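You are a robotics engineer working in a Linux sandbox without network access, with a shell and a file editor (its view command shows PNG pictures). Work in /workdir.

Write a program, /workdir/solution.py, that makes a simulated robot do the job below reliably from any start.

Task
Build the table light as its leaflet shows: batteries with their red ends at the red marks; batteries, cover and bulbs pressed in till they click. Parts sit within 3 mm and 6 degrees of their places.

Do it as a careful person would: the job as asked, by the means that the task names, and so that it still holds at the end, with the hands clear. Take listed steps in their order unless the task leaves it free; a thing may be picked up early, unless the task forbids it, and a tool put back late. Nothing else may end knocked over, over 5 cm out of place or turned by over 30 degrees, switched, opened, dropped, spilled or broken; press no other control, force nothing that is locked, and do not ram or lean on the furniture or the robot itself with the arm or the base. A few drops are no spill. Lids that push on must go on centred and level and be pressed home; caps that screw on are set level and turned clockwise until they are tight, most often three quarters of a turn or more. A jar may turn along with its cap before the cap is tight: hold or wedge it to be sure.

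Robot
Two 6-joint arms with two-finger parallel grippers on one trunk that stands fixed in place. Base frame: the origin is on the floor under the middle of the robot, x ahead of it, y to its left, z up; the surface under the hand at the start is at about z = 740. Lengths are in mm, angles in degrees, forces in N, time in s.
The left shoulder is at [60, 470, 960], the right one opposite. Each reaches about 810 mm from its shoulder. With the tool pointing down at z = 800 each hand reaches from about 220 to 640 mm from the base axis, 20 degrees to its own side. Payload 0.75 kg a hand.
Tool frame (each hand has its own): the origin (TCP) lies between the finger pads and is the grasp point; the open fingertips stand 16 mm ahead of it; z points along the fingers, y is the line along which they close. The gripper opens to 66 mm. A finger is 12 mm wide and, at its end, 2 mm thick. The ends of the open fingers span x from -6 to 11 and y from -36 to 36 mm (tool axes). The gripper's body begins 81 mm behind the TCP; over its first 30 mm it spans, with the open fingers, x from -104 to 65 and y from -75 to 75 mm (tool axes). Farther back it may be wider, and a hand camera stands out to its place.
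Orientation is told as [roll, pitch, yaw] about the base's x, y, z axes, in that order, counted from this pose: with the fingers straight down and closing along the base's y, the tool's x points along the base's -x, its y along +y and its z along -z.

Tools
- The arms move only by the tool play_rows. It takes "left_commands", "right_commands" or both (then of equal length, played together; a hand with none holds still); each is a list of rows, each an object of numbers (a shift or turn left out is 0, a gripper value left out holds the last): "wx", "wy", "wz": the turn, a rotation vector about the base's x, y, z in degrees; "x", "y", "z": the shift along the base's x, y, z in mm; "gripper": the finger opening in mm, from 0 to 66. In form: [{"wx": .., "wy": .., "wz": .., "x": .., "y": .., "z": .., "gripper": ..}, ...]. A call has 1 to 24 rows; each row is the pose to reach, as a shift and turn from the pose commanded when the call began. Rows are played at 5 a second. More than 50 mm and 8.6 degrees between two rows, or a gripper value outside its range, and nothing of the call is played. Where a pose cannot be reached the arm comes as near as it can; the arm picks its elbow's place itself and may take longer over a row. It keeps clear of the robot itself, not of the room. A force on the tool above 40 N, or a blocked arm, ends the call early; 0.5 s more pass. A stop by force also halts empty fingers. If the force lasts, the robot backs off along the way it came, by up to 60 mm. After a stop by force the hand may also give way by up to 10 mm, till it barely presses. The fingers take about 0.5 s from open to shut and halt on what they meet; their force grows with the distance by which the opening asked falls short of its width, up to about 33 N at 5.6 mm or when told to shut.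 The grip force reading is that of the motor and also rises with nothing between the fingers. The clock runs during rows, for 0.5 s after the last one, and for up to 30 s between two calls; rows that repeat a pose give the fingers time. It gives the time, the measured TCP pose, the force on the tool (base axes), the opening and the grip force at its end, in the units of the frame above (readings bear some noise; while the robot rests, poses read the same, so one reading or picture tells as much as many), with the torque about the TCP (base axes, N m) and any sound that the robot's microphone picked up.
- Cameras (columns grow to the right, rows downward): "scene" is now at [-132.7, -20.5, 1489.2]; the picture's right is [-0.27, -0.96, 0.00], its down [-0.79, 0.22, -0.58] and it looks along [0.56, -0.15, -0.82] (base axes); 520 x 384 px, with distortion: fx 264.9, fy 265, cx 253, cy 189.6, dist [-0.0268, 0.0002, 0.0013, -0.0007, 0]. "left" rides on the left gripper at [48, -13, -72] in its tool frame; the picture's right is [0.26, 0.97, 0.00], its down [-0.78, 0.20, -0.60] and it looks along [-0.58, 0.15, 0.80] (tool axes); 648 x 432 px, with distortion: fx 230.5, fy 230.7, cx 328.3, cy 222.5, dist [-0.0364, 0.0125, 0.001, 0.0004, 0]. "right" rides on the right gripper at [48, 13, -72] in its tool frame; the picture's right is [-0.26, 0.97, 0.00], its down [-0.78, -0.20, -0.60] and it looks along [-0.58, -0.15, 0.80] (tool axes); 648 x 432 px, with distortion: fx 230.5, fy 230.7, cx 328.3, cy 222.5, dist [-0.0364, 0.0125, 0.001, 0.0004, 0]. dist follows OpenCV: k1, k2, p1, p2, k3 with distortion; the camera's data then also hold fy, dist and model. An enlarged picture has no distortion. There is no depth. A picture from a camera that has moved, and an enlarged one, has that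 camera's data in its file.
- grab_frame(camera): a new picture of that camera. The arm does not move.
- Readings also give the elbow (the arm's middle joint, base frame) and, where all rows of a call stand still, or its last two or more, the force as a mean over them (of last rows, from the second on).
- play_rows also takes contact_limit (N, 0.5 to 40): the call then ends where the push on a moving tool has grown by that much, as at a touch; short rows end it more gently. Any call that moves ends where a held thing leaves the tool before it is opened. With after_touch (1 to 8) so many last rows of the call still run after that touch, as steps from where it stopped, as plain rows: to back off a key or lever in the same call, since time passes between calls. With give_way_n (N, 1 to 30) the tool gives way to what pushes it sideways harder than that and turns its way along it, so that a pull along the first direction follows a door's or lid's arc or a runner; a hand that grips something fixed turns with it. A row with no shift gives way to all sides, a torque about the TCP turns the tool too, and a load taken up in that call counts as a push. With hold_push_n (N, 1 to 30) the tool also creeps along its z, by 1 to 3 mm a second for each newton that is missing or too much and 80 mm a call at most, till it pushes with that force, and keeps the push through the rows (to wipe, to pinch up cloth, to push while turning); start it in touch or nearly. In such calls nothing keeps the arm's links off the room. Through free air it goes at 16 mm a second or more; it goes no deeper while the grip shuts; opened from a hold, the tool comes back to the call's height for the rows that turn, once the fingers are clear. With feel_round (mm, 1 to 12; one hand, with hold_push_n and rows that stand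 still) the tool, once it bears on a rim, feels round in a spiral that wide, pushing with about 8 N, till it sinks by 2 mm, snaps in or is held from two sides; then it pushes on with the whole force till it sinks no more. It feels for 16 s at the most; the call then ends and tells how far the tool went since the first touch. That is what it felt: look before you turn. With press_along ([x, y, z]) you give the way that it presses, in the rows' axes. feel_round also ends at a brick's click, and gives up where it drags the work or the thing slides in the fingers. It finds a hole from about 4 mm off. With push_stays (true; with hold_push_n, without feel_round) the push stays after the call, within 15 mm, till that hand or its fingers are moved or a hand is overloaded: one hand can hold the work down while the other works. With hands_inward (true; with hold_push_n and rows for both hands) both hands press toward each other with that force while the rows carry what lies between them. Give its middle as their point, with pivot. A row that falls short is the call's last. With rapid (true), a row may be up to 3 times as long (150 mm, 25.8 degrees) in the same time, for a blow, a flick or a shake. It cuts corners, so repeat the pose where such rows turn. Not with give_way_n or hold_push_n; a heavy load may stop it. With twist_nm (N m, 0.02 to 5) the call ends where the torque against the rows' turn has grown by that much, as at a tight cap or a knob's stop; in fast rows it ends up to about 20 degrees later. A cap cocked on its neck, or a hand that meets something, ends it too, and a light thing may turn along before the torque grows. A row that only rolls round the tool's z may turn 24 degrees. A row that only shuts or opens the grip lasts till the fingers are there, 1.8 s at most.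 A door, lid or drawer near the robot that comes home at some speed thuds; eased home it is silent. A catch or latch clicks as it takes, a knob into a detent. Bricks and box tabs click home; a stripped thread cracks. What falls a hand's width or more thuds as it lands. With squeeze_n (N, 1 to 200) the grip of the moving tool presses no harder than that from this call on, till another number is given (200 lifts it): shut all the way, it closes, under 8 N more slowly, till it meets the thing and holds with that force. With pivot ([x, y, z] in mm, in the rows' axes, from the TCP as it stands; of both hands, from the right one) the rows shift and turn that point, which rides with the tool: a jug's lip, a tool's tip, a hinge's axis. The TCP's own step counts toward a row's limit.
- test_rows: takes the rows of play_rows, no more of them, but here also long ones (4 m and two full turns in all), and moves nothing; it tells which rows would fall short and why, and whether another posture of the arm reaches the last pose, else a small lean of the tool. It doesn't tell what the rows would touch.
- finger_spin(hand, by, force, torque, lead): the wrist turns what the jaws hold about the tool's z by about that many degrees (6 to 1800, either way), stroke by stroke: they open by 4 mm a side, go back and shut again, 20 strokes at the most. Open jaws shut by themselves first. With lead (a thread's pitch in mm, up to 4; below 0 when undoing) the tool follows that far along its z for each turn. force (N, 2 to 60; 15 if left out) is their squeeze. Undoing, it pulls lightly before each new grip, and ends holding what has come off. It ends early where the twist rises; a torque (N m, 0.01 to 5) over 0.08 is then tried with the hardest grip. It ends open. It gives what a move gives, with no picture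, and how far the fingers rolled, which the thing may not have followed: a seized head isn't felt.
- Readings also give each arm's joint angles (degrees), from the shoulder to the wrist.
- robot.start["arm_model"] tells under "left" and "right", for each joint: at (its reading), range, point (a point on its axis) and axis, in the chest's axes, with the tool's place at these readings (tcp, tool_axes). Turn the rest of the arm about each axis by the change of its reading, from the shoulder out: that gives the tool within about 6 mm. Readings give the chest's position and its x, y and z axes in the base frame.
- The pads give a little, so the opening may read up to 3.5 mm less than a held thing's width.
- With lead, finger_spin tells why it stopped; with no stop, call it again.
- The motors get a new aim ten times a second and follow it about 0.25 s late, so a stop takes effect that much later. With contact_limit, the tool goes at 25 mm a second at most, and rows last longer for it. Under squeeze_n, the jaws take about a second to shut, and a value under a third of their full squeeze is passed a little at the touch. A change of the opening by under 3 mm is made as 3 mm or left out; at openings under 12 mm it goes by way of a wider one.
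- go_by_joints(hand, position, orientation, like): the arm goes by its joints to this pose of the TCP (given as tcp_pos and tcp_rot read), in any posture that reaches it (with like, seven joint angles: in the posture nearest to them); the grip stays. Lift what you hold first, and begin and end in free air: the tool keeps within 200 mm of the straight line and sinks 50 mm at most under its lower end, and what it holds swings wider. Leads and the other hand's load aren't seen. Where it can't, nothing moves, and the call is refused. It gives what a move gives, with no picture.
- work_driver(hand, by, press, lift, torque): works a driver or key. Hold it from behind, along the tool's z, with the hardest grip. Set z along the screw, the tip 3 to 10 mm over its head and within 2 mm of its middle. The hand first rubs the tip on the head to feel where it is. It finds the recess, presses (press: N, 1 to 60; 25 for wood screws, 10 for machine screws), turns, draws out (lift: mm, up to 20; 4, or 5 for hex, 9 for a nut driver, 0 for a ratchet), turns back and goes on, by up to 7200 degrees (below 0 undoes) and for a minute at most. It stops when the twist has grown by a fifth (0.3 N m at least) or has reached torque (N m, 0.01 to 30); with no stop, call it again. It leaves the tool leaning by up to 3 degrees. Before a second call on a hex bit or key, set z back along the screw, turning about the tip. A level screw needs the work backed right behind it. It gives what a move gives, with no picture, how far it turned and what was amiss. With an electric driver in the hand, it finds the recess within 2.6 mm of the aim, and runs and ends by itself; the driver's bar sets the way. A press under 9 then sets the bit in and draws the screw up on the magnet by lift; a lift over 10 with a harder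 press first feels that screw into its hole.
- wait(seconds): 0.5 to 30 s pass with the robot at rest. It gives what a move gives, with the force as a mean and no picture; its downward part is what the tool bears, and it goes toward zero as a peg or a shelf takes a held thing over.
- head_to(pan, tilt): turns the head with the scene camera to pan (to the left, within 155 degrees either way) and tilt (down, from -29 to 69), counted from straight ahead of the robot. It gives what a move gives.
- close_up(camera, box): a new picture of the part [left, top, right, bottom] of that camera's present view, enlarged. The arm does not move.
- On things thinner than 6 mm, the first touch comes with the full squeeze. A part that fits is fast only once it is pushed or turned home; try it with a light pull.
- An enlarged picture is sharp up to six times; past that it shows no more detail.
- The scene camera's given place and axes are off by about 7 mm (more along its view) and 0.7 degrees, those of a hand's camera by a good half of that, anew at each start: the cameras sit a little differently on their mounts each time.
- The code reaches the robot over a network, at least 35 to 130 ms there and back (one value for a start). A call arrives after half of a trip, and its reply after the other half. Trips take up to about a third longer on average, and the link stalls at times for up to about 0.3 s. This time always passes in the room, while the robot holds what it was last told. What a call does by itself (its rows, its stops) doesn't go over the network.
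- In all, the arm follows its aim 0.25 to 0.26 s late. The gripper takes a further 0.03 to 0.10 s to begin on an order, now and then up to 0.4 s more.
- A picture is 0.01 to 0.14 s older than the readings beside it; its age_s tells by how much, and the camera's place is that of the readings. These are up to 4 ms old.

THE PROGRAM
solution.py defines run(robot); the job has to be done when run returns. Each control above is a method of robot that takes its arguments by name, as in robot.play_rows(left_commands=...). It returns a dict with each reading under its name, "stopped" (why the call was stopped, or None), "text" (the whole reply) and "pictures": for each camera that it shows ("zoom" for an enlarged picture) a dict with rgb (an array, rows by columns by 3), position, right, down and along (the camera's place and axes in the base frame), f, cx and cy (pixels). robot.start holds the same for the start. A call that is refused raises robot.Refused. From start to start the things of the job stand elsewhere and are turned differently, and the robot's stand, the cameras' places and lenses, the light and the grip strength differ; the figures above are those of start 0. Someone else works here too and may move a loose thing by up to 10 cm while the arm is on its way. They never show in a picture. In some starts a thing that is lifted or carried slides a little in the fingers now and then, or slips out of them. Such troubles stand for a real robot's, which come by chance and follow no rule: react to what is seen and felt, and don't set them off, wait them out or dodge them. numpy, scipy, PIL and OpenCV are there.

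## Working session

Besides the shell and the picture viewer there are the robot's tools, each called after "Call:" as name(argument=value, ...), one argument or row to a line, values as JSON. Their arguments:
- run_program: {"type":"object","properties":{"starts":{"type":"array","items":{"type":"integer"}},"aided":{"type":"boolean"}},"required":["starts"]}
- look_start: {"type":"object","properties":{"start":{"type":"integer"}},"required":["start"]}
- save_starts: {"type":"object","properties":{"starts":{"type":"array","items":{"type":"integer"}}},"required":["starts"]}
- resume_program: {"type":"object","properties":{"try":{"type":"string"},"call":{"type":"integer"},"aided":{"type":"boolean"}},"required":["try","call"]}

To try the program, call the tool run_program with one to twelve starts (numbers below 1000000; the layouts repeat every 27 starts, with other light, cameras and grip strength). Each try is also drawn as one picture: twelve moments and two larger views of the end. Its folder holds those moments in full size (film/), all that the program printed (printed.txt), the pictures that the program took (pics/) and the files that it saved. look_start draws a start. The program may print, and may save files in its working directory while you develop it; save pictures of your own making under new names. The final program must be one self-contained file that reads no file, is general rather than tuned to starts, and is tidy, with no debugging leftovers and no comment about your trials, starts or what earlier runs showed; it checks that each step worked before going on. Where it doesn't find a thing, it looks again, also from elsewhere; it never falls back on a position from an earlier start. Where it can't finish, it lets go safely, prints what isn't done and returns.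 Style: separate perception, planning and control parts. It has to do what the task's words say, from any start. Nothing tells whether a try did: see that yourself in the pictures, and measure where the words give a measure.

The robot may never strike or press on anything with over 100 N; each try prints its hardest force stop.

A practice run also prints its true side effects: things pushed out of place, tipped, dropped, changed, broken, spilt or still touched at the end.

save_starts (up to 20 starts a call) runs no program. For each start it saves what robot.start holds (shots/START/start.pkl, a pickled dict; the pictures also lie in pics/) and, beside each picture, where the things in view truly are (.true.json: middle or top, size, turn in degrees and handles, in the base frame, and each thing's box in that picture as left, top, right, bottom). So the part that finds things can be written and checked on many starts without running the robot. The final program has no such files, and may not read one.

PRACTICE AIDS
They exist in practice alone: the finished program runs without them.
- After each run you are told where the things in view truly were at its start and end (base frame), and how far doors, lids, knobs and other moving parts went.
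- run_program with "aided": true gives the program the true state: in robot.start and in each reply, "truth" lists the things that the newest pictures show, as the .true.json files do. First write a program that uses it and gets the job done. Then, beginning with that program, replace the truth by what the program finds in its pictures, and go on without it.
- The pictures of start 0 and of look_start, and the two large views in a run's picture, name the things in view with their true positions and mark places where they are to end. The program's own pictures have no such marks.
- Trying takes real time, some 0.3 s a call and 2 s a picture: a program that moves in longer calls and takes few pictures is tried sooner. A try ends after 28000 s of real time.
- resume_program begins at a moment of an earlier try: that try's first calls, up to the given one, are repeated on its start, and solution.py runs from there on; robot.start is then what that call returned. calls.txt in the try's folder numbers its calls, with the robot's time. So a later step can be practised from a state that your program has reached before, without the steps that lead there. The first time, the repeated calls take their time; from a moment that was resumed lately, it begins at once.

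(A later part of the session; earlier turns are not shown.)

View /workdir/v/a.png

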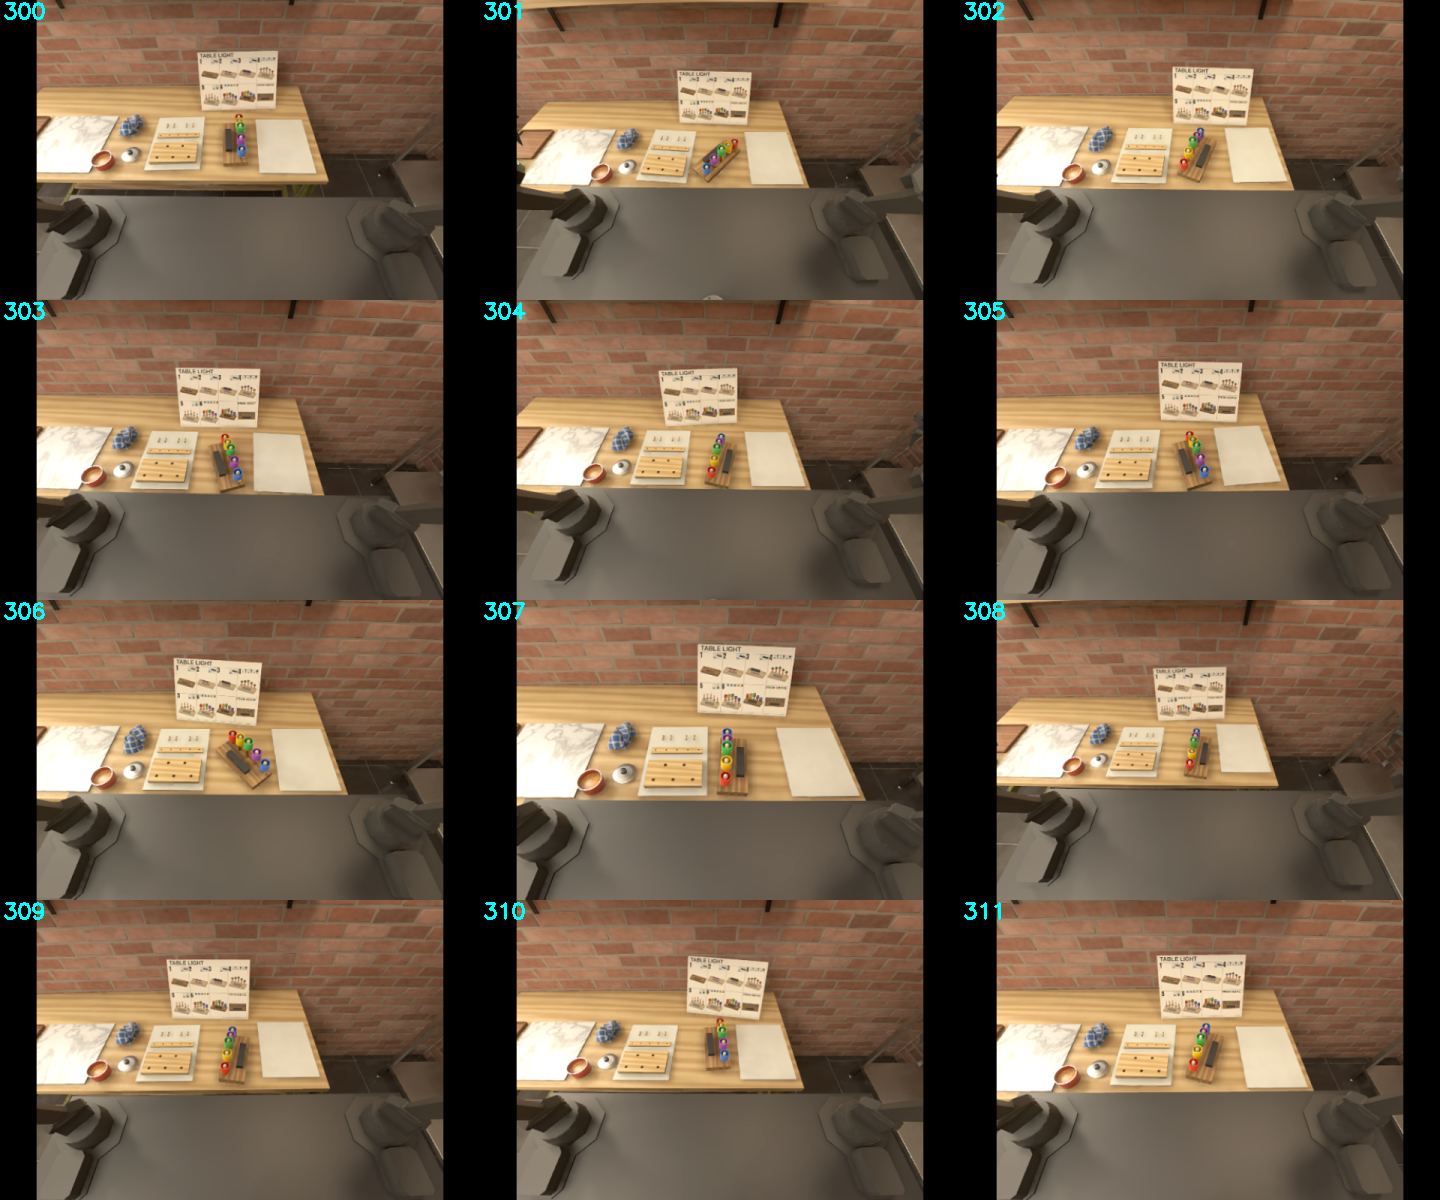

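```bash
cd /workdir && cmp solution.py runs/049_start300/solution.py && echo same; cat runs/049_start3*/printed.txt | cut -c1-70 | sort | uniq -c | sort -rn
```

```text
same
     36 bulb: no click here, so it is tried elsewhere
     12 The light is built.
      5 base: not found where it was
      4 the fingers met something on the way down
      3 stem: not found where it was
      3 stem: it does not go in
      1 the left arm stopped: stopped in row 6 (left hand): the held thing lef
      1 cover: not found where it was
      1 bulb: not found where it was
      1 bulb: it cannot be put there as it sits in the fingers
```

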